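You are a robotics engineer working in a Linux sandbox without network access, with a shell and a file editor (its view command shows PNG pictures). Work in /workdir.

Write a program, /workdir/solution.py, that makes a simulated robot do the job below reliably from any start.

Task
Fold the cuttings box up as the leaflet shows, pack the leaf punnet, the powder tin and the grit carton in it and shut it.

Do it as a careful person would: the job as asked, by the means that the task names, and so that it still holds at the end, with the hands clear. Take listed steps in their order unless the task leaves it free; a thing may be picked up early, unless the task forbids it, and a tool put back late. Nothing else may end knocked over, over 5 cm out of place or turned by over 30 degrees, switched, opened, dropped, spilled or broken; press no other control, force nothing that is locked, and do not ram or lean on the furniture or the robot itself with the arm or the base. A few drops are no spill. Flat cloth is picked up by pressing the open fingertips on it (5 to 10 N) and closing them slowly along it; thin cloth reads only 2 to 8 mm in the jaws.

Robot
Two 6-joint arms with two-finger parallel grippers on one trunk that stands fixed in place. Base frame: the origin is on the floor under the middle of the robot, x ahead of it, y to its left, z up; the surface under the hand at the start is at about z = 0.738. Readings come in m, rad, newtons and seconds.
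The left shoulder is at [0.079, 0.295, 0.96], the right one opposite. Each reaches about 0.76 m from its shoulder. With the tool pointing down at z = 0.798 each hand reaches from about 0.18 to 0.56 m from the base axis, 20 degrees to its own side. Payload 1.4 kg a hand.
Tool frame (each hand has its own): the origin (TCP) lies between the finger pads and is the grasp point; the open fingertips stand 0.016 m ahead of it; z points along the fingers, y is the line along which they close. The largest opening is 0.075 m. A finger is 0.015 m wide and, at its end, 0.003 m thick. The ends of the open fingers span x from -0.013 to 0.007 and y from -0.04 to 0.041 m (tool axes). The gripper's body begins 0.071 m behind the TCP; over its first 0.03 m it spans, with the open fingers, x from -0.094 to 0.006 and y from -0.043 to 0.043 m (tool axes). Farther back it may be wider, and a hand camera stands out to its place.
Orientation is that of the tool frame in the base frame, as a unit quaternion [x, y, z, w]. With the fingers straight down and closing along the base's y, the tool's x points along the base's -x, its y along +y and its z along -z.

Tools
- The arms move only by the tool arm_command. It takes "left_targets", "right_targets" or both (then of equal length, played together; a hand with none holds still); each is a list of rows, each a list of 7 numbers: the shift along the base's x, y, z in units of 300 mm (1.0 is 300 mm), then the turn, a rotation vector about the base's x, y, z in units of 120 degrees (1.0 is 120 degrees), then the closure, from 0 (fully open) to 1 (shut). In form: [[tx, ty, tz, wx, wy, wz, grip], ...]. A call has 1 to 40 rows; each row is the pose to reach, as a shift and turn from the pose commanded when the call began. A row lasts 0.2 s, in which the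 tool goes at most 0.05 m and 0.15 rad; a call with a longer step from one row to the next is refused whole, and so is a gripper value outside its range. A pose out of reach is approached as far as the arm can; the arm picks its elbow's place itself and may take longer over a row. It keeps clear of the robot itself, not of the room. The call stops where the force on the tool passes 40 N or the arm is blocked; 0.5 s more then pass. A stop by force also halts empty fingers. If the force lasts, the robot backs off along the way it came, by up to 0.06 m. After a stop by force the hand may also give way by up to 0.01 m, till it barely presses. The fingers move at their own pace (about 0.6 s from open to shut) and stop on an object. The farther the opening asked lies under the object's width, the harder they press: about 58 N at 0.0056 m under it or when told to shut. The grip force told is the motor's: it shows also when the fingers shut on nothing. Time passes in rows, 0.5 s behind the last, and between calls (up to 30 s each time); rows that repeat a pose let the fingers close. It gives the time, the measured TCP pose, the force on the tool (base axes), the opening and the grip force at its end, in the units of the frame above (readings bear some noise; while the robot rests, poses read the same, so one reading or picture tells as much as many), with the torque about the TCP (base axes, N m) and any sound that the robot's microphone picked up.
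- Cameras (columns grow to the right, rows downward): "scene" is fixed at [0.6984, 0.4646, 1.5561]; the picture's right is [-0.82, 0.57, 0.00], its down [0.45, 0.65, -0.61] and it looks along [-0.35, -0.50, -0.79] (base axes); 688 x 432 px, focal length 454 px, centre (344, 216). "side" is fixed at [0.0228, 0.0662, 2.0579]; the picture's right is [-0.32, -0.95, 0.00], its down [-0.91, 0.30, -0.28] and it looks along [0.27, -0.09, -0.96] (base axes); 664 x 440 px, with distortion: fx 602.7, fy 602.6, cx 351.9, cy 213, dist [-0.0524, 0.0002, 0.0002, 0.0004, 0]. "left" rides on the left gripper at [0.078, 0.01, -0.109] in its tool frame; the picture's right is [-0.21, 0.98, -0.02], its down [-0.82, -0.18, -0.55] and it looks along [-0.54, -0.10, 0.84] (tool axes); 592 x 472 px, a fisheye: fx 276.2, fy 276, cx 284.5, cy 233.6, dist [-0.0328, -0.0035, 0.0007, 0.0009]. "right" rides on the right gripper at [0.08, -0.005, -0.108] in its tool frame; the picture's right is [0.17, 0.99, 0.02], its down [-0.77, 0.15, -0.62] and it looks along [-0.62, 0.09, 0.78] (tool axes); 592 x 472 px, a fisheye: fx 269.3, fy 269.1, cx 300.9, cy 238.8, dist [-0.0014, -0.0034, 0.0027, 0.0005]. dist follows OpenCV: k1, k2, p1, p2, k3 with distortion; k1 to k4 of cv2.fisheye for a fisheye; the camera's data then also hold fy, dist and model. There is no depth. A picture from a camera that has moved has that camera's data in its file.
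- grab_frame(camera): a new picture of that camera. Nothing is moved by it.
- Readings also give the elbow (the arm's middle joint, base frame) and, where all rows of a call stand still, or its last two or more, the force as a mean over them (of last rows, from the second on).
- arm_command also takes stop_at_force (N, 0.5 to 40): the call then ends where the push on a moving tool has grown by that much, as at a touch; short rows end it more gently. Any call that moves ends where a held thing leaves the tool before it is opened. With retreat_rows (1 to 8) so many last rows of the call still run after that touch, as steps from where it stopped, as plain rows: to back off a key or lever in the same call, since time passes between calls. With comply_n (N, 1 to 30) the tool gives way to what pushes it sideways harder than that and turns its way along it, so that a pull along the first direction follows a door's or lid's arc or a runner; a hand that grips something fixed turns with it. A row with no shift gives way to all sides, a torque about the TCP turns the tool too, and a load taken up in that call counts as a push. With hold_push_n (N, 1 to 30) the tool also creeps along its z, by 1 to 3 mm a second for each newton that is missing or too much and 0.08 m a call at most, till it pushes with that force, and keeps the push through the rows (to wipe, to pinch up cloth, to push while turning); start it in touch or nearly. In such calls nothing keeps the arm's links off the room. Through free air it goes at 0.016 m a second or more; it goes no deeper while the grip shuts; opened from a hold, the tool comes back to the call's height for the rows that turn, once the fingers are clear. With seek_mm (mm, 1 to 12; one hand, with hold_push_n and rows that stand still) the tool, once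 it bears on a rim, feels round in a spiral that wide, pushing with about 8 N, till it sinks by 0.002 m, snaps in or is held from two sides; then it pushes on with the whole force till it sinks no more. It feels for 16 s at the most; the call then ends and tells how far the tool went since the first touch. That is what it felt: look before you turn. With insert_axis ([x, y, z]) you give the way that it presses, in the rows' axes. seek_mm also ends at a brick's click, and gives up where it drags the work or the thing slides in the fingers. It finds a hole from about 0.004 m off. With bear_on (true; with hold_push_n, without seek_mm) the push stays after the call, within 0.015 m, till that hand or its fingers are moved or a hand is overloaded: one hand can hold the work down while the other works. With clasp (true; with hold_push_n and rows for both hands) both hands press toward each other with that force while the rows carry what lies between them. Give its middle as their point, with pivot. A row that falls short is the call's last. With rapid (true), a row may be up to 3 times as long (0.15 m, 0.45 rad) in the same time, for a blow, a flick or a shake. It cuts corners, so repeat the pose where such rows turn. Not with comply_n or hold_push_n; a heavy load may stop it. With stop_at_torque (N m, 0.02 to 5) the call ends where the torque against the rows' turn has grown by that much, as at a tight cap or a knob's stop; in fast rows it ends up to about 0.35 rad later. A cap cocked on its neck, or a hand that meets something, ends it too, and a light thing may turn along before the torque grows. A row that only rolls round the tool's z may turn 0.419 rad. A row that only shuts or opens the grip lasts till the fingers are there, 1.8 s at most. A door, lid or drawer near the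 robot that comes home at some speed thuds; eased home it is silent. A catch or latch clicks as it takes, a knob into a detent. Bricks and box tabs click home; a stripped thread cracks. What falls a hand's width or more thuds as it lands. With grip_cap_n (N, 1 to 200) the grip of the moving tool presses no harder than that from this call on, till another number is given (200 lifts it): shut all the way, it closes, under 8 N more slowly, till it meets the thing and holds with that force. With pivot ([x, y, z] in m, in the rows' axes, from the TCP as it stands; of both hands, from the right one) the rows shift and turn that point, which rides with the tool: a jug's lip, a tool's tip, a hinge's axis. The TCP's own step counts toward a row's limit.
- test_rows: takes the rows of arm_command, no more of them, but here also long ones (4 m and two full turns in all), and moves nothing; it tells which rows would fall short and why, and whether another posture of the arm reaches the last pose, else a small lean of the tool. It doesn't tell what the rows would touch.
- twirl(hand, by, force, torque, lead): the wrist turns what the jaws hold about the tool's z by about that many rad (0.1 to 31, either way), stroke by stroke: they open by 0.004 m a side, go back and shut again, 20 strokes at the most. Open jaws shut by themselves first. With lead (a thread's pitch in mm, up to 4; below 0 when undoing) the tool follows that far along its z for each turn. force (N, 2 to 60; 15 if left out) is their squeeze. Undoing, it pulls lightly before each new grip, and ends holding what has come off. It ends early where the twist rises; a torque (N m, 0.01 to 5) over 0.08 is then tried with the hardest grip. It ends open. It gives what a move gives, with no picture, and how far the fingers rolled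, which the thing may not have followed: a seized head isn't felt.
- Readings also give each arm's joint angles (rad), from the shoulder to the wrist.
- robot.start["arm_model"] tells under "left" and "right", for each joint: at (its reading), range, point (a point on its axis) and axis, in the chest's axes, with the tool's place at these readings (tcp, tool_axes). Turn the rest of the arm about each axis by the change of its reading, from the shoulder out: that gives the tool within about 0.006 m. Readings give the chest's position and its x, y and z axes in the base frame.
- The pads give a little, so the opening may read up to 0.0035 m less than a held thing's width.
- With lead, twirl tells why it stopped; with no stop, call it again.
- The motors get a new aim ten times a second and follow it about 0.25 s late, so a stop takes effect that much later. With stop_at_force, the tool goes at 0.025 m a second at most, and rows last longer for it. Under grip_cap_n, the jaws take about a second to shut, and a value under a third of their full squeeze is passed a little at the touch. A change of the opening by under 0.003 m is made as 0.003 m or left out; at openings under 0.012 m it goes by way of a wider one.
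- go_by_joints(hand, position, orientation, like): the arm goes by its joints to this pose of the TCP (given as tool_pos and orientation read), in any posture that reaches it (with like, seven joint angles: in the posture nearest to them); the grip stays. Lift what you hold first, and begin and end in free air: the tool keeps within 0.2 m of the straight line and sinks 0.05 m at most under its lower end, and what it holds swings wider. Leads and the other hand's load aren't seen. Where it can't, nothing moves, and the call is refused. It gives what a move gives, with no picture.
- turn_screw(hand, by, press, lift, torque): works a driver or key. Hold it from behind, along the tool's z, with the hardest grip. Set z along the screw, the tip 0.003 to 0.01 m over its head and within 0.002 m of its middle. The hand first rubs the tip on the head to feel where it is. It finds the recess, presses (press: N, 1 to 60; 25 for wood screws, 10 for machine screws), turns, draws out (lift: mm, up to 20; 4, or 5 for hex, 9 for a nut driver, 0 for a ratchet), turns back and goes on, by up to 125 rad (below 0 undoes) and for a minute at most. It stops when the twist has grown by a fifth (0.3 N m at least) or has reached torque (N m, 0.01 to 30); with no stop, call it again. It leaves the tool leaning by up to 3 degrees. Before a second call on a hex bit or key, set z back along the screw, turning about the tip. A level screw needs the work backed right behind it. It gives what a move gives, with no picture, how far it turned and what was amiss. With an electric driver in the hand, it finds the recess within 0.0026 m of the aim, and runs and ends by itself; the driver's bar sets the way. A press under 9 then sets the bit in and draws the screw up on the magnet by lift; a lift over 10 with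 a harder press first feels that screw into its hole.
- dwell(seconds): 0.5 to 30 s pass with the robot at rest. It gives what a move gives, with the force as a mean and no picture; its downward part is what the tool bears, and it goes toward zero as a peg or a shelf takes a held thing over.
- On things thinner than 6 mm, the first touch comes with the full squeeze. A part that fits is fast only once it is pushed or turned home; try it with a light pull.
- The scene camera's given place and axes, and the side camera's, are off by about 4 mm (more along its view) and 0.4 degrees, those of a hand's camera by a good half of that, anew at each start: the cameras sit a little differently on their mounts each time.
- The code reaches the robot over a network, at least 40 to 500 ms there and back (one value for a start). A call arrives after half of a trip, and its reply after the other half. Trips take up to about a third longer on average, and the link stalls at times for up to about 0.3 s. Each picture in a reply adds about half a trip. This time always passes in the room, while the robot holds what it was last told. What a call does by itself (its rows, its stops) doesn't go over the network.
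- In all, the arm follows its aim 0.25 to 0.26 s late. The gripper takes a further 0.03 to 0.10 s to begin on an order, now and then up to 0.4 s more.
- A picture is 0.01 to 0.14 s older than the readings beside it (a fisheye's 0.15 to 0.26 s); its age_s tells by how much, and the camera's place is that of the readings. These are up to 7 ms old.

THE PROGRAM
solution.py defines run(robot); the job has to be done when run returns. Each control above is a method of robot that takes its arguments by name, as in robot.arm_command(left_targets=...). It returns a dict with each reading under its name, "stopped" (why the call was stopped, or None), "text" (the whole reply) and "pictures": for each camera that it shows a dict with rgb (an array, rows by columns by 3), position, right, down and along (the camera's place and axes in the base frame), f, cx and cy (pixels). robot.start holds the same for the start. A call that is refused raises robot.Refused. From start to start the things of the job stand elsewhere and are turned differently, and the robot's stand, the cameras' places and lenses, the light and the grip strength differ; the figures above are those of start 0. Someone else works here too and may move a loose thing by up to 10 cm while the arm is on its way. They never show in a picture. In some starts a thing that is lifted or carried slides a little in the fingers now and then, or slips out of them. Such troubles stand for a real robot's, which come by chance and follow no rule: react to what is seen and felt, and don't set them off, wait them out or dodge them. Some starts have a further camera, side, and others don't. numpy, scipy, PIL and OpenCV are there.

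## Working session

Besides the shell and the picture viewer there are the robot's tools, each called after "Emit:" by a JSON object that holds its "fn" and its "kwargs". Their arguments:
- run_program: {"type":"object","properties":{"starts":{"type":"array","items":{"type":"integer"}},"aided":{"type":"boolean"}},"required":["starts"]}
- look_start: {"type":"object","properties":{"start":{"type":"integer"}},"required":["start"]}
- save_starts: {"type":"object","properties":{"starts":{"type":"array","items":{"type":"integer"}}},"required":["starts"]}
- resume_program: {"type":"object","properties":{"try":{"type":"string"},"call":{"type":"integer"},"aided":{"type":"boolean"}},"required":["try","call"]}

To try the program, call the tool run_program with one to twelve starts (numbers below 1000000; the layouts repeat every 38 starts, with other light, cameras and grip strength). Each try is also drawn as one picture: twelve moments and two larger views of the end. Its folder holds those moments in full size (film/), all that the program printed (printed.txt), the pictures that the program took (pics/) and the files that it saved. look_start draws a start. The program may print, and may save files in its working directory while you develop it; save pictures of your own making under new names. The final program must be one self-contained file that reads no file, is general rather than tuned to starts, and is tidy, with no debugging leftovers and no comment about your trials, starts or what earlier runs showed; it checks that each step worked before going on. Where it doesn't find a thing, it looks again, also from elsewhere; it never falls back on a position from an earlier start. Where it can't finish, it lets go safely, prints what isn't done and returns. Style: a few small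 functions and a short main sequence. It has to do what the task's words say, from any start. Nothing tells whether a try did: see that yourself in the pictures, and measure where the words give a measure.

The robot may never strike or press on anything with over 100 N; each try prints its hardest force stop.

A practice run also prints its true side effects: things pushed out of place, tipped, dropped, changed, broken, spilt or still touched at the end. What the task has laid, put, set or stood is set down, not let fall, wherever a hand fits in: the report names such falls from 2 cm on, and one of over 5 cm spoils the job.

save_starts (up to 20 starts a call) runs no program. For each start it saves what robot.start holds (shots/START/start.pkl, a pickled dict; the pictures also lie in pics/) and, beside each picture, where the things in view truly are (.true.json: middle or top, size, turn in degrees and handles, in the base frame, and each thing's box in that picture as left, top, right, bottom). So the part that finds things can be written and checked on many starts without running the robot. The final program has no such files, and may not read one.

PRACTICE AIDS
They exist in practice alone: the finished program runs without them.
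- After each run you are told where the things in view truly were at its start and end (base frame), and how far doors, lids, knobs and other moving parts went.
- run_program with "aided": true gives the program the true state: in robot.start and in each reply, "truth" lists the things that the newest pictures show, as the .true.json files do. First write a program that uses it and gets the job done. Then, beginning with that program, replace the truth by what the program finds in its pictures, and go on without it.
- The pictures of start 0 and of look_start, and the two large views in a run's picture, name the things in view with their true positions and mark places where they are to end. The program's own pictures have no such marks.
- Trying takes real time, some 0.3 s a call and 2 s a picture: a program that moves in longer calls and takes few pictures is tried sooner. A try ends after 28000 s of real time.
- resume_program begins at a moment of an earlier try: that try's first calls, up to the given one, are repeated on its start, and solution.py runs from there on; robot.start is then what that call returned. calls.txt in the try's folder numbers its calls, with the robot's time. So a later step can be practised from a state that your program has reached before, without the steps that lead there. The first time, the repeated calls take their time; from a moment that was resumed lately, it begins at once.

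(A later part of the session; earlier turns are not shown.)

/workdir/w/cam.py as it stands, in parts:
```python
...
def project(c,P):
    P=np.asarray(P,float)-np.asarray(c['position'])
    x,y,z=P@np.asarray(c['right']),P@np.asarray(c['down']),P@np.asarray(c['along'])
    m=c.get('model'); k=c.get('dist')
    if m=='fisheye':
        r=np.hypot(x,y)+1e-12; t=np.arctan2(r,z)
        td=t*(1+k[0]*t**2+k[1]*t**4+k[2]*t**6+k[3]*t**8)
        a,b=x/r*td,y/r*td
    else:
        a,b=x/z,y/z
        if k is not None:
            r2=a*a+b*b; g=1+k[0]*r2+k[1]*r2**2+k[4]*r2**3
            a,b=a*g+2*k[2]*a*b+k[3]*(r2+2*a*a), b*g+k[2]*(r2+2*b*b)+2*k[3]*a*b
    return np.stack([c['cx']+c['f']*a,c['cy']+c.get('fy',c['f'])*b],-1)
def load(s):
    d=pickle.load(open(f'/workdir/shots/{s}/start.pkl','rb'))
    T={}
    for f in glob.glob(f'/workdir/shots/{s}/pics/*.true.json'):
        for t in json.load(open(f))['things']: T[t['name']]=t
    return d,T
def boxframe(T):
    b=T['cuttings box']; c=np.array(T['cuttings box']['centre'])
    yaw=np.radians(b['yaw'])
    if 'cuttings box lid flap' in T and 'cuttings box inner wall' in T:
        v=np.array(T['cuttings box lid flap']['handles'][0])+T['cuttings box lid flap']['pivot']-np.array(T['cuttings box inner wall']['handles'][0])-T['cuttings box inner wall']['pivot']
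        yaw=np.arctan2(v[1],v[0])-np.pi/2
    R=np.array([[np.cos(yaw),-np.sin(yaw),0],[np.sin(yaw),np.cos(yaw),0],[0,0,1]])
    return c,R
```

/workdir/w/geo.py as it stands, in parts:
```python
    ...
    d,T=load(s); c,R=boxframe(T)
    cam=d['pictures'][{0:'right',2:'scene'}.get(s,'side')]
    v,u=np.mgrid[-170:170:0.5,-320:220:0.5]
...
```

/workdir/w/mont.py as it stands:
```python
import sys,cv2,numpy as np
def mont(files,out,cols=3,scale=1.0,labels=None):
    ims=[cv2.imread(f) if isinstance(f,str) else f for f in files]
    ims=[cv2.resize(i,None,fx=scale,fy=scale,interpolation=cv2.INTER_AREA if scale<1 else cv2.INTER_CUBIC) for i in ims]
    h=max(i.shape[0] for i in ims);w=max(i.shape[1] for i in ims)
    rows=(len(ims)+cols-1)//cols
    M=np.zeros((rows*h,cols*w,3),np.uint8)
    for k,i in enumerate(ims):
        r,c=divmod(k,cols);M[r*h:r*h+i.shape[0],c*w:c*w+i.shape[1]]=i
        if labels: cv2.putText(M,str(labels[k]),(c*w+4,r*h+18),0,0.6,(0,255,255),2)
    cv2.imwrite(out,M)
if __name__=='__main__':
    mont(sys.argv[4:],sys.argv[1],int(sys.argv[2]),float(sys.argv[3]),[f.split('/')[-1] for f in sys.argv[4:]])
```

View /workdir/w/a.png

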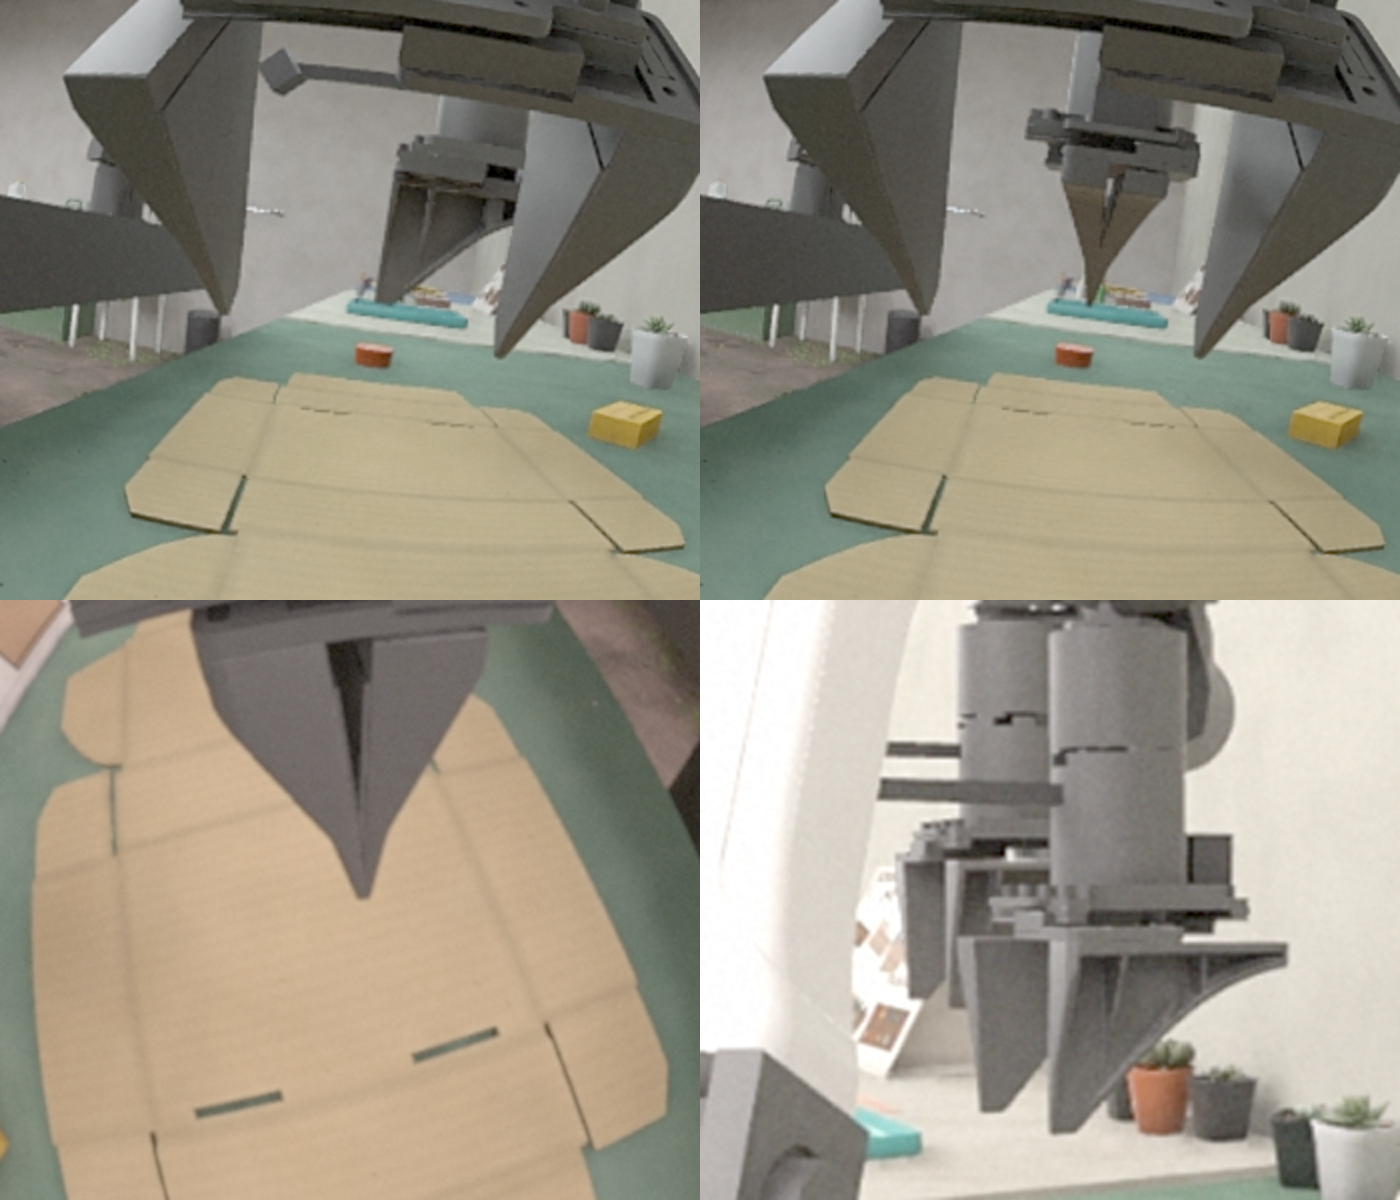

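```bash
cd /workdir
cat > w/geo2.py <<'E'
from cam import *
d,T=load(5); c,R=boxframe(T)
cam=d['pictures']['side']
v,u=np.mgrid[-150:150:1/3,-190:310:1/3]
P=c+np.stack([v-2.3,u+5,0*u+1.5],-1)/1000@R.T
uv=project(cam,P).astype(np.float32)
im=cv2.remap(np.ascontiguousarray(cam['rgb'][...,::-1]),uv[...,0],uv[...,1],cv2.INTER_CUBIC)
for y in range(-180,310,20):
    for x in range(-140,150,20): cv2.circle(im,((y+190)*3,(x+150)*3),1,(255,0,0),-1)
    cv2.putText(im,str(y),((y+190)*3-12,12),0,0.4,(0,0,0))
for x in range(-140,150,20): cv2.putText(im,str(x),(0,(x+150)*3),0,0.4,(0,0,0))
cv2.imwrite('a.png',im)
E
cd w; python3 geo2.py
```

```text
(no output)
```

View /workdir/w/a.png

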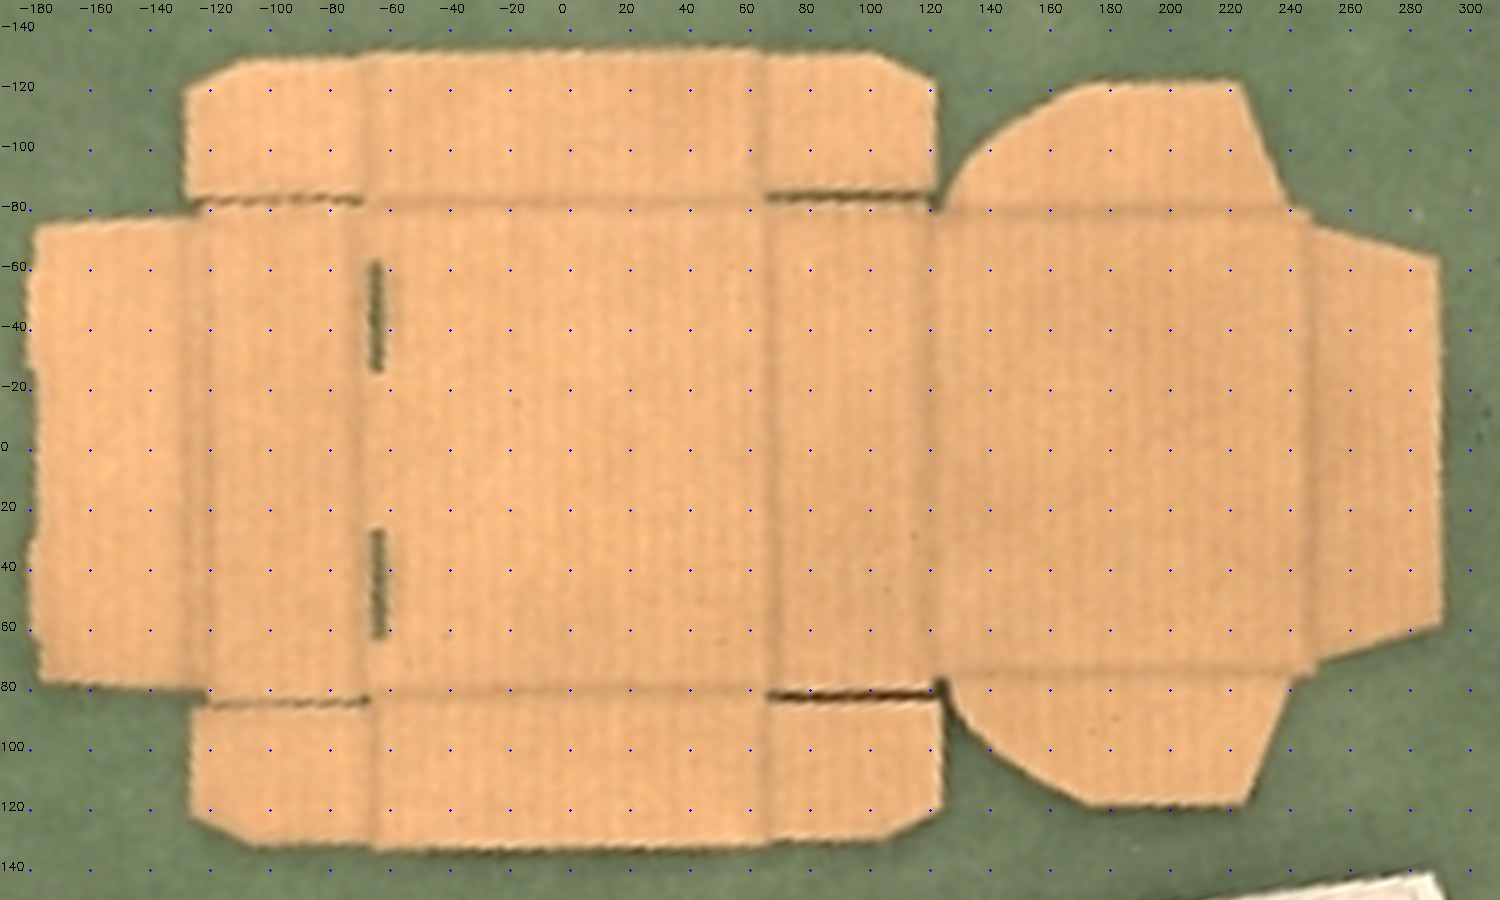

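```bash
cd /workdir && cat > w/lib.py <<'E'
import numpy as np, cv2, pickle
from scipy.spatial.transform import Rotation as Rot
from cam import project
HANDS=('left','right')
def unit(v):
    v=np.asarray(v,float); return v/np.linalg.norm(v,axis=-1,keepdims=True)
def pose(p=(0,0,0),R=None):
    T=np.eye(4); T[:3,3]=p
    if R is not None: T[:3,:3]=R
    return T
def rot(v): return cv2.Rodrigues(np.asarray(v,float))[0]
def rotvec(R): return Rot.from_matrix(R[:3,:3]).as_rotvec()
def hinge(p,a,ang):
    R=rot(np.asarray(a,float)*ang); return pose(p-R@p,R)
def apply(T,P): return np.asarray(P)@T[:3,:3].T+T[:3,3]
inv=np.linalg.inv
def gap(A,B): return np.r_[B[:3,3]-A[:3,3],rotvec(B[:3,:3]@A[:3,:3].T)]
def step(A,d): return pose(A[:3,3]+d[:3],rot(d[3:])@A[:3,:3])
J=[0,1,3,4,5,6]
class Kin:
    def __init__(s,start,h):
        m=start['arm_model'][h]
        s.at=np.array(m['at'])[J]; s.range=np.array(m['range'])[J]
        o=np.array(start['chest position'])
        s.pt=np.array(m['point'])[J]+o; s.ax=unit(np.array(m['axis'])[J])
        s.home=pose(np.array(m['tcp'])+o,Rot.from_matrix(np.array(m['tool_axes']).T).as_matrix())
    def chain(s,q):
        T=np.eye(4);L=[]
        for p,a,d in zip(s.pt,s.ax,q-s.at):
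            T=T@hinge(p,a,d);L.append(T)
        return np.array(L)
    def fk(s,q): return s.chain(q)[-1]@s.home
    def jac(s,q):
        L=s.chain(q);T=L[-1]@s.home
        a=np.einsum('nij,nj->ni',L[:,:3,:3],s.ax);p=np.einsum('nij,nj->ni',L[:,:3,:3],s.pt)+L[:,:3,3]
        return T,np.r_[np.cross(a,T[:3,3]-p).T,a.T]
    def ik(s,G,q):
        q=np.array(q,float)
        for _ in range(40):
            T,Jm=s.jac(q);e=gap(T,G)
            if np.abs(e).max()<1e-5:break
            d=np.linalg.solve(Jm.T@Jm+1e-5*np.eye(6),Jm.T@e);q+=d/max(1,np.abs(d).max()/0.4)
        return q
def mirror(p): return [(-x,y) for x,y in p[::-1]]
def sym(p): return p+mirror(p)
PANELS={'base':(None,(0,0),(1,0),sym([(81.5,-69),(81.5,69)])),
 'front':('base',(0,-69),(-1,0),sym([(83,-120.2),(83,-69)])),
 'top':('front',(0,-120.2),(-1,0),sym([(79,-127),(79,-120.2)])),
 'inner':('top',(0,-127),(-1,0),sym([(28,-175),(30,-178),(60,-178),(62,-175),(75.5,-175),(79,-127)])),
 'back':('base',(0,69),(1,0),sym([(81.5,69),(81.5,120)])),
 'lid':('back',(0,120),(1,0),sym([(77,120),(77,248)])),
 'flap':('lid',(0,248),(1,0),sym([(72,248),(60.5,291)]))}
for s,n in((1,'R'),(-1,'L')):
    f=(lambda p:p) if s>0 else mirror
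    PANELS['side'+n]=('base',(s*81.5,0),(0,-s),f([(81.5,-66),(132.6,-66),(132.6,65.6),(81.5,65.6)]))
    PANELS['fear'+n]=('side'+n,(0,-66),(-1,0),f([(84.5,-126),(121,-126),(130.5,-108),(130.5,-66),(84.5,-66)]))
    PANELS['bear'+n]=('side'+n,(0,65.6),(1,0),f([(84.5,65.6),(130.5,65.6),(130.5,106),(121,124),(84.5,124)]))
    PANELS['wing'+n]=('lid',(s*77,0),(0,-s),f([(77,125),(94,133),(104,145),(120,173),(120,225),(77,241)]))
def panel_poses(ang):
    T={}
    for n,(par,p,a,_) in PANELS.items():
        T[n]=np.eye(4) if par is None else T[par]@hinge(np.array([*p,0])/1000,[*a,0],np.radians(ang.get(n,0)))
    return T
TN={'front wall':'front','wall top':'top','inner wall':'inner','back wall':'back','lid':'lid','lid flap':'flap'}
for a,b in(('right','R'),('left','L')):
    TN.update({a+' side':'side'+b,a+' front ear':'fear'+b,a+' back ear':'bear'+b,a+' lid wing':'wing'+b})
def things(tr): return {t['name']:t for t in (tr['things'] if isinstance(tr,dict) else tr)}
def true_angles(tr): return {TN[n[13:]]:t['now'] for n,t in things(tr).items() if n[13:] in TN}
OUT=np.array(sym([(28,-175),(30,-178),(60,-178),(62,-175),(75.5,-175),(79,-127),(84.5,-126),(121,-126),(130.5,-108),(130.5,-66),(132.6,-66),(132.6,66),(130.5,66),(130.5,106),(121,124),(84.5,124),(77,125),(94,133),(104,145),(120,173),(120,225),(77,241),(77,248),(72,248),(60.5,291)]))/1000
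def campose(c): return pose(c['position'],Rot.from_matrix(np.stack([c['right'],c['down'],c['along']],1)).as_matrix())
def withpose(c,T): return {**c,'position':T[:3,3],'right':T[:3,0],'down':T[:3,1],'along':T[:3,2]}
def sample(im,uv):
    sh=uv.shape[:-1];uv=uv.reshape(len(uv),-1,2).astype(np.float32)
    return cv2.remap(im,uv[...,0],uv[...,1],cv2.INTER_LINEAR).reshape(sh+im.shape[2:])
def outline_pts():
    P=[];N=[];E=[]
    for k,(a,b) in enumerate(zip(OUT,np.roll(OUT,-1,0))):
        L=np.linalg.norm(b-a);n=int(L/0.004)
        if L<0.01:continue
        for t in np.linspace(0.003/L,1-0.003/L,n):
            P.append([*(a+t*(b-a)),0]);N.append([(b-a)[1]/L,-(b-a)[0]/L,0]);E.append(k)
    return np.array(P),np.array(N),np.array(E)
def fit_flat(c,C,reach=(40,30,20,12,6,4,4),dbg=None):
    """C: camera pose in box frame"""
    im=cv2.GaussianBlur(c['rgb'].astype(np.float32),(0,0),0.8)
    lg=np.log(im+8);rg=lg[...,0]-lg[...,1];gb=lg[...,1]-lg[...,2]
    P0,N,E=outline_pts()
    uv=project(withpose(c,C),P0*0.6);ins=sample(np.dstack([rg,gb]),uv[:,None])[:,0]
    card=np.median(ins[ins.sum(1)>=np.percentile(ins.sum(1),70)],0)
    uv=project(withpose(c,C),P0+N*0.03);o=sample(np.dstack([rg,gb]),uv[:,None])[:,0]
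    green=np.median(o[o[:,0]<=np.percentile(o[:,0],30)],0)
    isc=(np.hypot(rg-card[0],gb-card[1])<0.13).astype(np.float32);isg=(np.hypot(rg-green[0],gb-green[1])<0.17).astype(np.float32)
    for r in reach:
        cc=withpose(c,C)
        P=P0+[0,0,0.0015]
        uv=project(cc,P);t=project(cc,P+np.cross([0,0,1],N)*1e-3)-uv;n=unit(np.stack([t[:,1],-t[:,0]],1))
        n*=np.sign(((project(cc,P+N*1e-3)-uv)*n).sum(1))[:,None]
        s=np.arange(-r-8,r+8.01,0.5);G=uv[:,None]+s[None,:,None]*n[:,None]
        a=sample(isc,G);b=sample(isg,G);red=sample(im[...,0],G)
        g=(red[:,14:-18]-red[:,18:-14])*(a[:,8:-24]>.5)*(a[:,4:-28]>.5)*(b[:,28:-4]>.5)
        k=g.argmax(1);ok=g.max(1)>8;d=s[16:-16][k]
        if ok.sum()<20: return C,0,9
        for it in range(3):
            u0=project(withpose(c,C),P)
            res=d-((u0-uv)*n).sum(1)
            Jm=np.stack([((project(withpose(c,step(C,e*1e-5)),P)-u0)*n).sum(1)/1e-5 for e in np.eye(6)],1)
            w=ok/(1+(res/(r/5))**2)
            C=step(C,np.linalg.solve(Jm.T@(w[:,None]*Jm)+np.diag([1,1,1,.01,.01,.01])*(r/4)**4*1e4,Jm.T@(w*res)))
    if dbg is not None:
        dbg.update(uv=u0,n=n,res=res,ok=ok,E=E,mm=res/((project(cc,P+N*1e-3)-uv)*n).sum(1),P=P,N=N)
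    good=ok&(abs(res)<1.5)
    return C,good.sum(),res[good].std()
def aim(az,tilt,roll):
    """fingers lean by tilt towards heading az; roll = heading of the tool's -x (the gripper's back)"""
    a,t,r=np.radians([az,tilt,roll])
    return rot(np.array([np.sin(a),-np.cos(a),0])*t)@rot([0,0,r])@np.diag([-1.,1,-1])
def read(r,h): return pose(r[h+'_tool_pos'],Rot.from_quat(r[h+'_orientation']).as_matrix())
class Bot:
    def __init__(s,robot):
        s.robot=robot;s.r=robot.start
        s.cmd={h:read(s.r,h) for h in HANDS};s.grip={h:float(np.clip(1-s.r[h+'_width']/0.075,0,1)) for h in HANDS}
        s.log=[];s.f=open('log.txt','w');s.n=0
    def say(s,*a): print(*a,file=s.f,flush=True)
    def q(s,h): return np.array(s.r[h+'_joint angles'])[J]
    def play(s,paths,speed=0.15,grip={},hold=0,**k):
        """paths: hand -> list of poses (equal length)"""
        rows={h:[] for h in paths};last=dict(s.cmd);s.grip.update(grip)
        for i in range(len(next(iter(paths.values())))):
            d={h:gap(last[h],paths[h][i]) for h in paths}
            n=int(max(max(np.linalg.norm(v[:3])/(0.2*speed),np.linalg.norm(v[3:])/0.14) for v in d.values()))+1
            for h in paths:
                rows[h]+=[step(last[h],d[h]*j/n) for j in range(1,n+1)];last[h]=paths[h][i]
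        for h in rows: rows[h]+=[rows[h][-1]]*hold
        for i in range(0,len(rows[h]),40):
            a={h+'_targets':[[*(gap(s.cmd[h],T)/np.repeat([0.3,np.radians(120)],3)),s.grip[h]] for T in rows[h][i:i+40]] for h in rows}
            s.r=s.robot.arm_command(**a,**k);s.n+=1
            for h in rows: s.cmd[h]=rows[h][i:i+40][-1]
            extra=[l for l in s.r['text'].split('\n') if not l.startswith(('left_','right_','chest','clock','left joints','right joints'))]
            if extra: s.say('   call',s.n,extra)
            if s.r['stopped']:
                for h in rows: s.cmd[h]=read(s.r,h)
                break
        return s.r
    def pic(s,c):
        r=s.robot.grab_frame(camera=c);s.n+=1;s.truth=r.get('truth')
        s.log.append(dict(n=s.n,cam=c,pic=r['pictures'][c],truth=s.truth,r={k:v for k,v in s.r.items() if k!='pictures'},cmd=dict(s.cmd)))
        return r['pictures'][c]
    def save(s): pickle.dump(dict(start=dict(s.robot.start),log=s.log),open('log.pkl','wb'))
E
cat > solution.py <<'E'
import sys;sys.path.insert(0,'/workdir/w')
from lib import *
def run(robot):
    b=Bot(robot);rng=np.random.default_rng(1)
    c=np.array(things(robot.start['truth'])['cuttings box']['centre'])
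    park={'left':pose([0.25,0.4,1.0],aim(0,0,20)),'right':pose([0.25,-0.4,1.0],aim(0,0,-20))}
    b.play({h:[park[h]] for h in HANDS},0.24,grip={'left':1,'right':1})
    for h,sg in(('left',1),('right',-1)):
        K=Kin(robot.start,h);k=0
        while k<22:
            T=pose([rng.uniform(.28,.48),rng.uniform(-.1,.15)*sg,c[2]+rng.uniform(.04,.12)],aim(rng.uniform(-180,180),rng.uniform(0,45),-sg*40+rng.uniform(-100,100)))
            q=K.ik(T,b.q(h))
            if np.abs(gap(K.fk(q),T)).max()>1e-3 or (q<K.range[:,0]+.1).any() or (q>K.range[:,1]-.1).any() or apply(T,[.1,0,-.1])[2]<c[2]+.09: continue
            b.play({h:[T]},0.24,hold=2);b.pic(h);k+=1
            b.say(h,(gap(T,read(b.r,h))*1000).round(1),(gap(K.fk(b.q(h)),read(b.r,h))*1000).round(1),b.r[h+'_contact_force'])
        b.play({h:[park[h]]},0.24)
    b.save()
E
```

```text
(no output)
```

Emit:
{"fn": "run_program", "kwargs": {"starts": [0,8,23], "aided": true}}

```text
start 0: the program ran to its end; ended at 153 s after 91 calls; force stops 0; side effects: none; picture: runs/004_start0/film.png
truly, at the start (base frame, m): cuttings box middle [0.387, 0.072, 0.739], turned -174.0 degrees; leaf punnet middle [0.358, -0.304, 0.748], turned 26.0 degrees; cuttings box inside top [0.387, 0.07, 0.741], turned -174.0 degrees; powder tin middle [0.362, 0.353, 0.748], turned -54.0 degrees; grit carton middle [0.577, 0.16, 0.748], turned -134.0 degrees; cuttings box right lid wing middle [0.311, -0.124, 0.739], turned to 0.0 degrees (shut 90.0, open 0.0); cuttings box right back ear middle [0.29, -0.033, 0.739], turned to 0.0 degrees (shut 90.0, open 0.0); cuttings box lid middle [0.406, -0.111, 0.739], turned to -0.0 degrees (shut 90.0, open 0.0); cuttings box back wall middle [0.397, -0.022, 0.739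], turned to -0.0 degrees (shut 90.0, open 0.0); cuttings box inner wall middle [0.371, 0.223, 0.739], turned to -0.0 degrees (shut 90.0, open 0.0); cuttings box lid flap middle [0.415, -0.196, 0.739], turned to 0.0 degrees (shut 90.0, open 0.0); cuttings box wall top middle [0.374, 0.195, 0.739], turned to -0.0 degrees (shut 90.0, open 0.0); cuttings box right side middle [0.28, 0.061, 0.739], turned to -0.0 degrees (shut 90.0, open 0.0); cuttings box front wall middle [0.377, 0.166, 0.739], turned to -0.0 degrees (shut 90.0, open 0.0); cuttings box right front ear middle [0.27, 0.155, 0.739], turned to -0.0 degrees (shut 90.0, open 0.0); cuttings box left lid wing middle [0.502, -0.104, 0.739], turned to 0.0 degrees (shut 90.0, open 0.0)
truly, at the end (base frame, m): cuttings box middle [0.387, 0.072, 0.739], turned -174.0 degrees; leaf punnet middle [0.358, -0.304, 0.748], turned 26.0 degrees; cuttings box inside top [0.387, 0.07, 0.741], turned -174.0 degrees; powder tin middle [0.362, 0.353, 0.748], turned -54.0 degrees; grit carton middle [0.577, 0.16, 0.748], turned -134.0 degrees; cuttings box inner wall middle [0.371, 0.223, 0.739], turned to -0.0 degrees (shut 90.0, open 0.0); cuttings box wall top middle [0.374, 0.195, 0.739], turned to -0.0 degrees (shut 90.0, open 0.0); cuttings box right front ear middle [0.27, 0.155, 0.739], turned to -0.0 degrees (shut 90.0, open 0.0); cuttings box front wall middle [0.377, 0.166, 0.739], turned to -0.0 degrees (shut 90.0, open 0.0); cuttings box lid flap middle [0.415, -0.196, 0.739], turned to 0.0 degrees (shut 90.0, open 0.0); cuttings box right lid wing middle [0.311, -0.124, 0.739], turned to 0.0 degrees (shut 90.0, open 0.0); cuttings box left front ear middle [0.483, 0.178, 0.739], turned to -0.0 degrees (shut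 90.0, open 0.0); cuttings box lid middle [0.406, -0.111, 0.739], turned to -0.0 degrees (shut 90.0, open 0.0); cuttings box right side middle [0.28, 0.061, 0.739], turned to -0.0 degrees (shut 90.0, open 0.0); cuttings box right back ear middle [0.29, -0.033, 0.739], turned to 0.0 degrees (shut 90.0, open 0.0)
truly, parts that move: cuttings box right lid wing turns from 90 (shut) to 0 (open) degrees: 0 at the start, 0 to 0 on the way, 0 at the end; cuttings box right back ear turns from 90 (shut) to 0 (open) degrees: 0 at the start, 0 to 0 on the way, 0 at the end; cuttings box lid turns from 90 (shut) to 0 (open) degrees: -0 at the start, -0 to -0 on the way, -0 at the end; cuttings box back wall turns from 90 (shut) to 0 (open) degrees: -0 at the start, -0 to -0 on the way, -0 at the end; cuttings box inner wall turns from 90 (shut) to 0 (open) degrees: -0 at the start, -0 to -0 on the way, -0 at the end; cuttings box lid flap turns from 90 (shut) to 0 (open) degrees: 0 at the start, 0 to 0 on the way, 0 at the end; cuttings box wall top turns from 90 (shut) to 0 (open) degrees: -0 at the start, -0 to -0 on the way, -0 at the end; cuttings box right side turns from 90 (shut) to 0 (open) degrees: -0 at the start, -0 to -0 on the way, -0 at the end

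start 8: the program ran to its end; ended at 169 s after 91 calls; force stops 0; side effects: none; picture: runs/004_start8/film.png
truly, at the start (base frame, m): cuttings box middle [0.362, 0.004, 0.738], turned 9.0 degrees; leaf punnet middle [0.302, 0.389, 0.747], turned -18.0 degrees; cuttings box inside top [0.362, 0.005, 0.739], turned 9.0 degrees; powder tin middle [0.399, -0.397, 0.747], turned -16.0 degrees; grit carton middle [0.509, 0.319, 0.746], turned 33.0 degrees; cuttings box left front ear middle [0.271, -0.107, 0.738], turned to -0.0 degrees (shut 90.0, open 0.0); cuttings box left side middle [0.256, -0.013, 0.738], turned to -0.0 degrees (shut 90.0, open 0.0); cuttings box front wall middle [0.377, -0.09, 0.738], turned to -0.0 degrees (shut 90.0, open 0.0); cuttings box lid middle [0.333, 0.186, 0.738], turned to 0.0 degrees (shut 90.0, open 0.0); cuttings box wall top middle [0.381, -0.118, 0.738], turned to -0.0 degrees (shut 90.0, open 0.0); cuttings box left lid wing middle [0.238, 0.174, 0.738], turned to 0.0 degrees (shut 90.0, open 0.0); cuttings box back wall middle [0.347, 0.097, 0.738], turned to -0.0 degrees (shut 90.0, open 0.0); cuttings box left back ear middle [0.241, 0.08, 0.738], turned to 0.0 degrees (shut 90.0, open 0.0); cuttings box inner wall middle [0.386, -0.146, 0.738], turned to -0.0 degrees (shut 90.0, open 0.0); cuttings box lid flap middle [0.32, 0.27, 0.738], turned to 0.0 degrees (shut 90.0, open 0.0); cuttings box right lid wing middle [0.427, 0.204, 0.738], turned to 0.0 degrees (shut 90.0, open 0.0)
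truly, at the end (base frame, m): cuttings box middle [0.362, 0.004, 0.738], turned 9.0 degrees; leaf punnet middle [0.302, 0.389, 0.747], turned -18.0 degrees; cuttings box inside top [0.362, 0.005, 0.739], turned 9.0 degrees; powder tin middle [0.399, -0.397, 0.747], turned -16.0 degrees; grit carton middle [0.509, 0.319, 0.746], turned 33.0 degrees; cuttings box lid flap middle [0.32, 0.27, 0.738], turned to 0.0 degrees (shut 90.0, open 0.0); cuttings box left lid wing middle [0.238, 0.174, 0.738], turned to 0.0 degrees (shut 90.0, open 0.0); cuttings box lid middle [0.333, 0.186, 0.738], turned to 0.0 degrees (shut 90.0, open 0.0); cuttings box right lid wing middle [0.427, 0.204, 0.738], turned to 0.0 degrees (shut 90.0, open 0.0); cuttings box inner wall middle [0.386, -0.146, 0.738], turned to -0.0 degrees (shut 90.0, open 0.0); cuttings box left front ear middle [0.271, -0.107, 0.738], turned to -0.0 degrees (shut 90.0, open 0.0); cuttings box wall top middle [0.381, -0.118, 0.738], turned to -0.0 degrees (shut 90.0, open 0.0); cuttings box back wall middle [0.347, 0.097, 0.738], turned to -0.0 degrees (shut 90.0, open 0.0); cuttings box left back ear middle [0.241, 0.08, 0.738], turned to 0.0 degrees (shut 90.0, open 0.0); cuttings box front wall middle [0.377, -0.09, 0.738], turned to -0.0 degrees (shut 90.0, open 0.0); cuttings box right back ear middle [0.453, 0.114, 0.738], turned to 0.0 degrees (shut 90.0, open 0.0)
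truly, parts that move: cuttings box left front ear turns from 90 (shut) to 0 (open) degrees: -0 at the start, -0 to -0 on the way, -0 at the end; cuttings box left side turns from 90 (shut) to 0 (open) degrees: -0 at the start, -0 to -0 on the way, -0 at the end; cuttings box front wall turns from 90 (shut) to 0 (open) degrees: -0 at the start, -0 to -0 on the way, -0 at the end; cuttings box lid turns from 90 (shut) to 0 (open) degrees: 0 at the start, 0 to 0 on the way, 0 at the end; cuttings box wall top turns from 90 (shut) to 0 (open) degrees: -0 at the start, -0 to -0 on the way, -0 at the end; cuttings box left lid wing turns from 90 (shut) to 0 (open) degrees: 0 at the start, 0 to 0 on the way, 0 at the end; cuttings box back wall turns from 90 (shut) to 0 (open) degrees: -0 at the start, -0 to -0 on the way, -0 at the end; cuttings box left back ear turns from 90 (shut) to 0 (open) degrees: 0 at the start, 0 to 0 on the way, 0 at the end

start 23: the program ran to its end; ended at 174 s after 91 calls; force stops 0; side effects: none; picture: runs/004_start23/film.png
truly, at the start (base frame, m): cuttings box middle [0.337, 0.042, 0.733], turned -179.0 degrees; leaf punnet middle [0.285, 0.298, 0.742], turned -20.0 degrees; cuttings box inside top [0.337, 0.04, 0.735], turned -179.0 degrees; powder tin middle [0.382, 0.264, 0.743], turned 85.0 degrees; grit carton middle [0.371, -0.407, 0.742], turned 44.0 degrees; cuttings box inner wall middle [0.334, 0.194, 0.733], turned to -0.0 degrees (shut 90.0, open 0.0); cuttings box wall top middle [0.335, 0.166, 0.733], turned to -0.0 degrees (shut 90.0, open 0.0); cuttings box front wall middle [0.335, 0.137, 0.733], turned to -0.0 degrees (shut 90.0, open 0.0); cuttings box right back ear middle [0.231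, -0.054, 0.733], turned to 0.0 degrees (shut 90.0, open 0.0); cuttings box left front ear middle [0.442, 0.139, 0.733], turned to -0.0 degrees (shut 90.0, open 0.0); cuttings box right lid wing middle [0.244, -0.147, 0.733], turned to 0.0 degrees (shut 90.0, open 0.0); cuttings box right front ear middle [0.228, 0.135, 0.733], turned to -0.0 degrees (shut 90.0, open 0.0); cuttings box back wall middle [0.338, -0.053, 0.733], turned to -0.0 degrees (shut 90.0, open 0.0); cuttings box lid middle [0.34, -0.142, 0.733], turned to 0.0 degrees (shut 90.0, open 0.0); cuttings box right side middle [0.23, 0.04, 0.733], turned to -0.0 degrees (shut 90.0, open 0.0); cuttings box left side middle [0.444, 0.044, 0.733], turned to -0.0 degrees (shut 90.0, open 0.0)
truly, at the end (base frame, m): cuttings box middle [0.337, 0.042, 0.733], turned -179.0 degrees; leaf punnet middle [0.285, 0.298, 0.742], turned -20.0 degrees; cuttings box inside top [0.337, 0.04, 0.735], turned -179.0 degrees; powder tin middle [0.382, 0.264, 0.743], turned 85.0 degrees; grit carton middle [0.371, -0.407, 0.742], turned 44.0 degrees; cuttings box lid flap middle [0.341, -0.227, 0.733], turned to 0.0 degrees (shut 90.0, open 0.0); cuttings box inner wall middle [0.334, 0.194, 0.733], turned to -0.0 degrees (shut 90.0, open 0.0); cuttings box wall top middle [0.335, 0.166, 0.733], turned to -0.0 degrees (shut 90.0, open 0.0); cuttings box right lid wing middle [0.244, -0.147, 0.733], turned to 0.0 degrees (shut 90.0, open 0.0); cuttings box right front ear middle [0.228, 0.135, 0.733], turned to -0.0 degrees (shut 90.0, open 0.0); cuttings box lid middle [0.34, -0.142, 0.733], turned to 0.0 degrees (shut 90.0, open 0.0); cuttings box front wall middle [0.335, 0.137, 0.733], turned to -0.0 degrees (shut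 90.0, open 0.0); cuttings box left lid wing middle [0.436, -0.144, 0.733], turned to 0.0 degrees (shut 90.0, open 0.0); cuttings box left front ear middle [0.442, 0.139, 0.733], turned to -0.0 degrees (shut 90.0, open 0.0); cuttings box right back ear middle [0.231, -0.054, 0.733], turned to 0.0 degrees (shut 90.0, open 0.0); cuttings box right side middle [0.23, 0.04, 0.733], turned to -0.0 degrees (shut 90.0, open 0.0)
truly, parts that move: cuttings box inner wall turns from 90 (shut) to 0 (open) degrees: -0 at the start, -0 to -0 on the way, -0 at the end; cuttings box wall top turns from 90 (shut) to 0 (open) degrees: -0 at the start, -0 to -0 on the way, -0 at the end; cuttings box front wall turns from 90 (shut) to 0 (open) degrees: -0 at the start, -0 to -0 on the way, -0 at the end; cuttings box right back ear turns from 90 (shut) to 0 (open) degrees: 0 at the start, 0 to 0 on the way, 0 at the end; cuttings box left front ear turns from 90 (shut) to 0 (open) degrees: -0 at the start, -0 to -0 on the way, -0 at the end; cuttings box right lid wing turns from 90 (shut) to 0 (open) degrees: 0 at the start, 0 to 0 on the way, 0 at the end; cuttings box right front ear turns from 90 (shut) to 0 (open) degrees: -0 at the start, -0 to -0 on the way, -0 at the end; cuttings box back wall turns from 90 (shut) to 0 (open) degrees: -0 at the start, -0 to -0 on the way, -0 at the end
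```

```bash
cd /workdir; head -12 runs/004_start0/log.txt; ls -l --time-style=full-iso runs/004_start*/{solution.py,log.pkl} | awk '{print $7,$9}'; cat > w/cal1.py <<'E'
from lib import *
from cam import load,boxframe
import sys
np.set_printoptions(suppress=True,linewidth=200)
from mont import mont
out={}
for s in(0,8,23):
    L=pickle.load(open(f'/workdir/runs/004_start{s}/log.pkl','rb'));d,T=load(s);c,R=boxframe(T);B=pose(c,R)
    ims=[]
    for e in L['log']:
        h=e['cam'];K=Kin(L['start'],h);C0=campose(e['pic']);Tr=read(e['r'],h);q=np.array(e['r'][h+'_joint angles'])[J]
        dbg={};C,n,sd=fit_flat(e['pic'],inv(B)@C0,dbg=dbg)
        Tt=B@C@inv(C0)@Tr
        dq=K.ik(Tt,q)-K.ik(Tr,q)
        if n>90:
            out.setdefault((s,h),[]).append((q,Tr,Tt,n,dbg))
            if s==0: print(s,h,n,round(sd,2),(gap(Tr,Tt)*[1e3,1e3,1e3,57.3,57.3,57.3]).round(1),np.degrees(dq).round(1),q.round(1))
        if dbg:
            im=e['pic']['rgb'][...,::-1].copy()
            for u,o,r in zip(dbg['uv'],dbg['ok'],dbg['res']): cv2.circle(im,tuple(int(x) for x in u),1,(0,255,0) if o and abs(r)<1.5 else (0,0,255),-1)
            ims.append(im)
    if s==0: mont(ims[::5][:8],'a.png',4,0.7)
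pickle.dump(out,open('cal1.pkl','wb'))
E
cd w; python3 cal1.py
```

```text
left [  0.4  -2.4   0.7  -4.3 -10.5   0.8] [-0.3  0.   0.2  0.7 -0.1 -0.2] [-1.9, 1.0, 0.2]
left [-3.  -1.  -0.5  1.9  6.4 -1.2] [ 0.4 -0.2  0.4  0.7 -1.2  0.9] [0.8, -0.7, -0.8]
left [ 0.6  1.7 -1.5  3.4  2.1 -1. ] [-0.2  0.2  0.1  0.2  0.8  0.3] [1.4, -0.8, -0.4]
left [ 3.  -4.3  3.4 -2.4 -7.6 -1.9] [-0.1  0.  -0.4 -0.3  0.6 -0.3] [-3.3, 1.3, -0.4]
left [-0.6 -1.8 -0.3  4.7  0.9  1.1] [-0.8 -0.1 -0.3  1.   2.1 -1. ] [0.7, -0.1, -0.5]
left [ 0.9 -0.2 -1.2  1.9  6.6  3.3] [-0.4 -0.1 -0.6 -0.8  1.7 -0. ] [-1.0, 0.5, 0.0]
left [ 0.2 -1.  -0.2  5.5  3.2 -4.1] [-0.1  0.  -0.6 -0.8  2.4 -0.6] [0.5, -1.6, 0.0]
left [ 1.2  0.8  0.9 -1.6 -4.5  5.2] [-0.2 -0.  -0.2  0.1  0.6  0.3] [1.1, -0.7, 0.4]
left [-3.1  0.7 -0.8  2.9 -3.1 -1.6] [ 0.   0.2 -0.1  0.3  1.1 -0.3] [-1.4, -0.9, 0.0]
left [ 0.2 -1.1  0.4 -7.8  1.5 -2.9] [-0.1 -0.1  0.  -1.4  0.1 -0.1] [-0.9, 1.6, -0.2]
left [-2.4 -0.5 -1.8  5.9  0.9 -1.7] [-0.7 -0.2 -0.1  0.8  1.1 -0. ] [1.2, -0.8, -0.8]
left [ 0.2 -0.1  2.2 -2.8 -2.2 -7.1] [ 0.   0.3 -0.4 -0.5  1.6  0.4] [-1.8, 2.6, -0.2]
21:11:58.820805516 runs/004_start0/log.pkl
21:09:21.571662092 runs/004_start0/solution.py
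21:12:04.652805762 runs/004_start23/log.pkl
21:09:18.576333400 runs/004_start23/solution.py
21:12:06.180805827 runs/004_start8/log.pkl
21:09:23.323084365 runs/004_start8/solution.py
0 left 240 0.46 [7.1 9.9 7.8 5.  1.2 0.2] [-0.3  3.3 -6.5  6.6  3.7  0.8] [ 0.5  0.9  1.3  1.1  1.5 -0.5]
0 left 223 0.44 [ 6.6 15.4  2.2  5.   0.7  1.3] [-1.1  2.2 -3.5  4.9  3.4  0.1] [ 0.7  0.5  1.9  0.6  1.6 -0.4]
0 left 257 0.31 [  6.2  10.6 -11.1   5.4   1.4   1.9] [-0.4  2.5 -3.4  5.4  3.5  0.7] [0.7 0.5 2.  0.4 1.3 1.7]
0 left 201 0.4 [-0.9  5.9 -3.8  4.6  2.6  1.2] [ 0.5  3.3 -5.8  6.5  3.4  1.6] [0.4 0.9 1.2 1.  1.5 1.3]
0 left 262 0.34 [ 5.5  9.   0.   5.6  1.3 -0.4] [-0.2  2.7 -5.2  6.3  3.9  0.8] [0.6 0.8 1.6 1.1 1.2 1.1]
0 left 224 0.34 [ 4.1 14.1 -4.6  4.9  0.1  1.7] [-0.3  2.4 -3.2  4.7  3.6  0.7] [0.8 0.7 1.4 0.8 1.9 1. ]
0 left 234 0.38 [ 4.4 10.4  1.7  4.9  0.7  0.4] [-0.2  2.4 -3.5  4.6  3.6  0.8] [0.6 0.5 1.8 1.  1.7 1. ]
0 left 252 0.39 [ 8.5 13.5  3.7  5.3  0.1  0.7] [-0.8  2.7 -4.5  5.3  3.9  0.5] [ 0.7  0.7  1.5  1.1  1.5 -0. ]
0 left 273 0.34 [ 2.9 10.3 -7.5  4.4  3.5  1.5] [-0.2  3.6 -5.2  5.8  3.3  1. ] [ 0.3  0.6  1.7  0.7  1.  -1.3]
0 left 233 0.39 [14.8 10.1 11.1  4.7 -1.5 -0.4] [-1.1  2.4 -4.7  5.3  4.3  0.2] [0.9 0.9 1.3 1.3 1.9 0.1]
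0 left 195 0.26 [ 4.9 13.7 -5.5  4.7  1.9  2.1] [-0.6  3.  -4.5  5.6  3.2  0.4] [ 0.6  0.5  1.7  0.5  1.4 -1.1]
0 left 228 0.3 [ 3.1 14.9 -3.8  4.6  2.   2.2] [-0.8  2.6 -3.3  4.8  3.2  0.4] [ 0.5  0.4  1.9  0.5  1.5 -0.6]
0 left 212 0.3 [ 8.  17.8 -4.7  5.6 -0.1  1.9] [-0.9  1.9 -2.7  5.1  3.7  0.2] [0.9 0.7 1.6 0.6 1.5 0.5]
0 left 190 0.3 [ 9.4 13.5  2.5  5.1  0.3  1.1] [-0.9  2.9 -5.3  6.2  3.4 -0.1] [ 0.8  0.8  1.5  0.7  1.7 -1.2]
0 left 263 0.41 [14.7  8.1 10.4  4.8 -0.3 -0.3] [-0.9  3.7 -7.1  6.5  3.8  0.1] [ 0.8  0.9  1.3  1.2  1.8 -1.1]
0 left 196 0.37 [ 8.6 10.4  0.9  5.4 -0.2 -0.1] [-0.3  3.5 -6.2  6.4  3.8  1. ] [0.8 0.9 1.3 1.2 1.6 1.7]
0 left 210 0.35 [ 0.3  5.9 -7.8  4.7  2.9  1.6] [ 0.5  2.6 -4.   5.6  3.6  1.6] [0.4 0.6 1.8 0.5 1.4 1.3]
0 left 246 0.34 [ 3.6 13.9 -7.9  4.3  2.2  2.5] [-1.   3.2 -2.5  3.2  3.1  0.3] [ 0.5  0.   2.4  0.2  1.4 -0.6]
0 left 139 0.23 [11.3 15.9  0.8  4.3 -0.6  2.1] [-1.8  1.3 -1.9  3.1  2.6 -1.2] [ 1.   0.6  2.1 -0.1  2.2 -0.6]
0 left 198 0.31 [ 2.7 14.9  3.8  5.3  0.5  0.8] [-0.4  3.6 -6.8  7.1  3.6  0.6] [ 0.7  1.1  0.9  1.2  1.6 -0.7]
0 left 216 0.35 [ 3.9 13.6 -1.3  4.8  0.9  1.7] [-0.6  2.1 -3.   4.7  3.4  0.4] [ 0.7  0.5  2.   0.3  1.7 -0.1]
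0 right 212 0.31 [ 0.3 -4.3 -3.  -0.4 -0.2 -0.5] [-0.2 -0.2  1.3 -0.6  0.3  0.5] [1.2 1.1 1.  1.3 2.2 0.2]
0 right 258 0.33 [ 0.1 -5.3  0.3 -0.3  0.4 -0.4] [-0.9 -0.1  0.   0.7  0.1 -0.5] [ 0.4  0.3  2.2  0.6  1.2 -0.6]
0 right 190 0.36 [ 2.6 -5.3 -2.3 -1.4  0.  -0.4] [-0.4  0.6 -0.4  1.   0.6 -0. ] [ 1.1  0.6  1.6  0.8  1.6 -1.1]
0 right 259 0.37 [-2.1 -2.8 -0.4 -0.9  0.1 -0.3] [ 0.1 -0.3  0.4  0.5  0.7  0.3] [0.7 0.5 2.  0.4 1.4 1.2]
0 right 176 0.35 [ 3.5 -6.7 -2.7 -1.4  0.1 -0.4] [-0.7  0.5 -0.   0.8  0.4 -0.3] [ 1.2  0.7  1.8  0.5  1.9 -1.1]
0 right 287 0.39 [-2.3 -4.2 -2.  -0.9  0.  -0.2] [ 0.1 -0.1  0.7  0.1  0.6  0.2] [0.8 0.6 1.9 0.5 1.6 0.9]
0 right 230 0.35 [-1.4 -4.5 -3.2 -1.  -0.  -0.4] [ 0.  -0.2  0.6  0.3  0.8  0. ] [0.8 0.5 2.  0.2 1.5 1.8]
0 right 174 0.31 [-1.5 -1.5  0.5 -0.4  0.  -0.3] [ 0.1 -0.3  0.4  0.2  0.4  0.4] [0.5 0.6 1.8 0.7 1.6 1.3]
0 right 214 0.3 [ 0.9 -2.3  0.3 -0.8 -0.  -0.5] [-0.1 -0.1 -0.1  0.6  0.6  0.4] [0.6 0.6 1.7 0.8 1.3 1.6]
0 right 243 0.36 [ 0.2 -2.9 -0.1 -1.  -0.1 -0.5] [-0.1 -0.3  0.2  0.4  0.8  0.5] [0.6 0.7 1.7 0.8 1.2 1.4]
0 right 228 0.37 [ 2.1 -3.7 -0.3 -0.5  0.3 -0.4] [-0.5  0.4 -0.7  0.8  0.2 -0.1] [ 0.7  0.8  1.5  0.9  1.5 -1.7]
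0 right 170 0.3 [-2.2 -0.4  1.6 -0.3  0.2 -0.4] [ 0.1 -0.4  0.3  0.4  0.2  0.5] [0.3 0.7 1.6 0.8 1.5 0.8]
0 right 232 0.31 [-0.8 -5.8 -1.3 -0.6  0.3 -0.3] [-0.4 -0.2  0.8  0.1  0.1 -0.1] [ 0.9  0.5  1.8  0.6  1.8 -0.1]
0 right 257 0.33 [-1.6 -2.7 -2.4 -0.9 -0.2 -0.3] [ 0.2 -0.3  1.  -0.2  0.8  0.5] [0.8 1.  1.  1.2 1.5 1.6]
0 right 208 0.31 [ 2.3 -4.3 -0.8 -0.4 -0.1 -0.6] [-0.6  0.1  0.2  0.   0.3  0.1] [ 0.9  0.7  1.4  1.1  1.7 -0.9]
0 right 219 0.33 [-0.5 -6.8 -3.2 -0.9  0.2 -0.4] [-0.3 -0.1  1.  -0.1  0.3 -0. ] [1.  0.7 1.6 0.6 1.8 0.1]
0 right 263 0.32 [ 0.7 -2.4  0.9 -0.6 -0.3 -0.5] [-0.2 -0.5  0.4 -0.1  0.6  0.4] [0.4 0.8 1.6 1.  1.2 0.4]
0 right 221 0.32 [-1.2 -3.7 -1.4 -0.8  0.  -0.3] [-0.  -0.2  0.4  0.3  0.7  0.1] [0.7 0.3 2.3 0.1 1.5 1.6]
0 right 198 0.29 [ 0.5 -7.3 -1.8 -0.7  0.3 -0.3] [-0.7 -0.2  0.7  0.2  0.1 -0.4] [ 0.9  0.5  1.9  0.4  1.6 -0.4]
0 right 209 0.37 [ 2.8 -5.2 -1.5 -1.   0.  -0.5] [-0.5  0.4 -0.2  0.6  0.5 -0. ] [ 1.   0.7  1.6  0.9  1.7 -1.3]
0 right 241 0.32 [-2.4 -2.2 -1.2 -0.8 -0.1 -0.2] [ 0.3 -0.2  0.4  0.2  0.7  0.3] [0.7 0.5 2.  0.5 1.6 1.4]
0 right 290 0.35 [-0.  -1.5  0.1 -0.6 -0.3 -0.4] [-0.  -0.4  0.6 -0.3  0.6  0.6] [0.5 1.  1.  1.3 1.4 0.5]
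```

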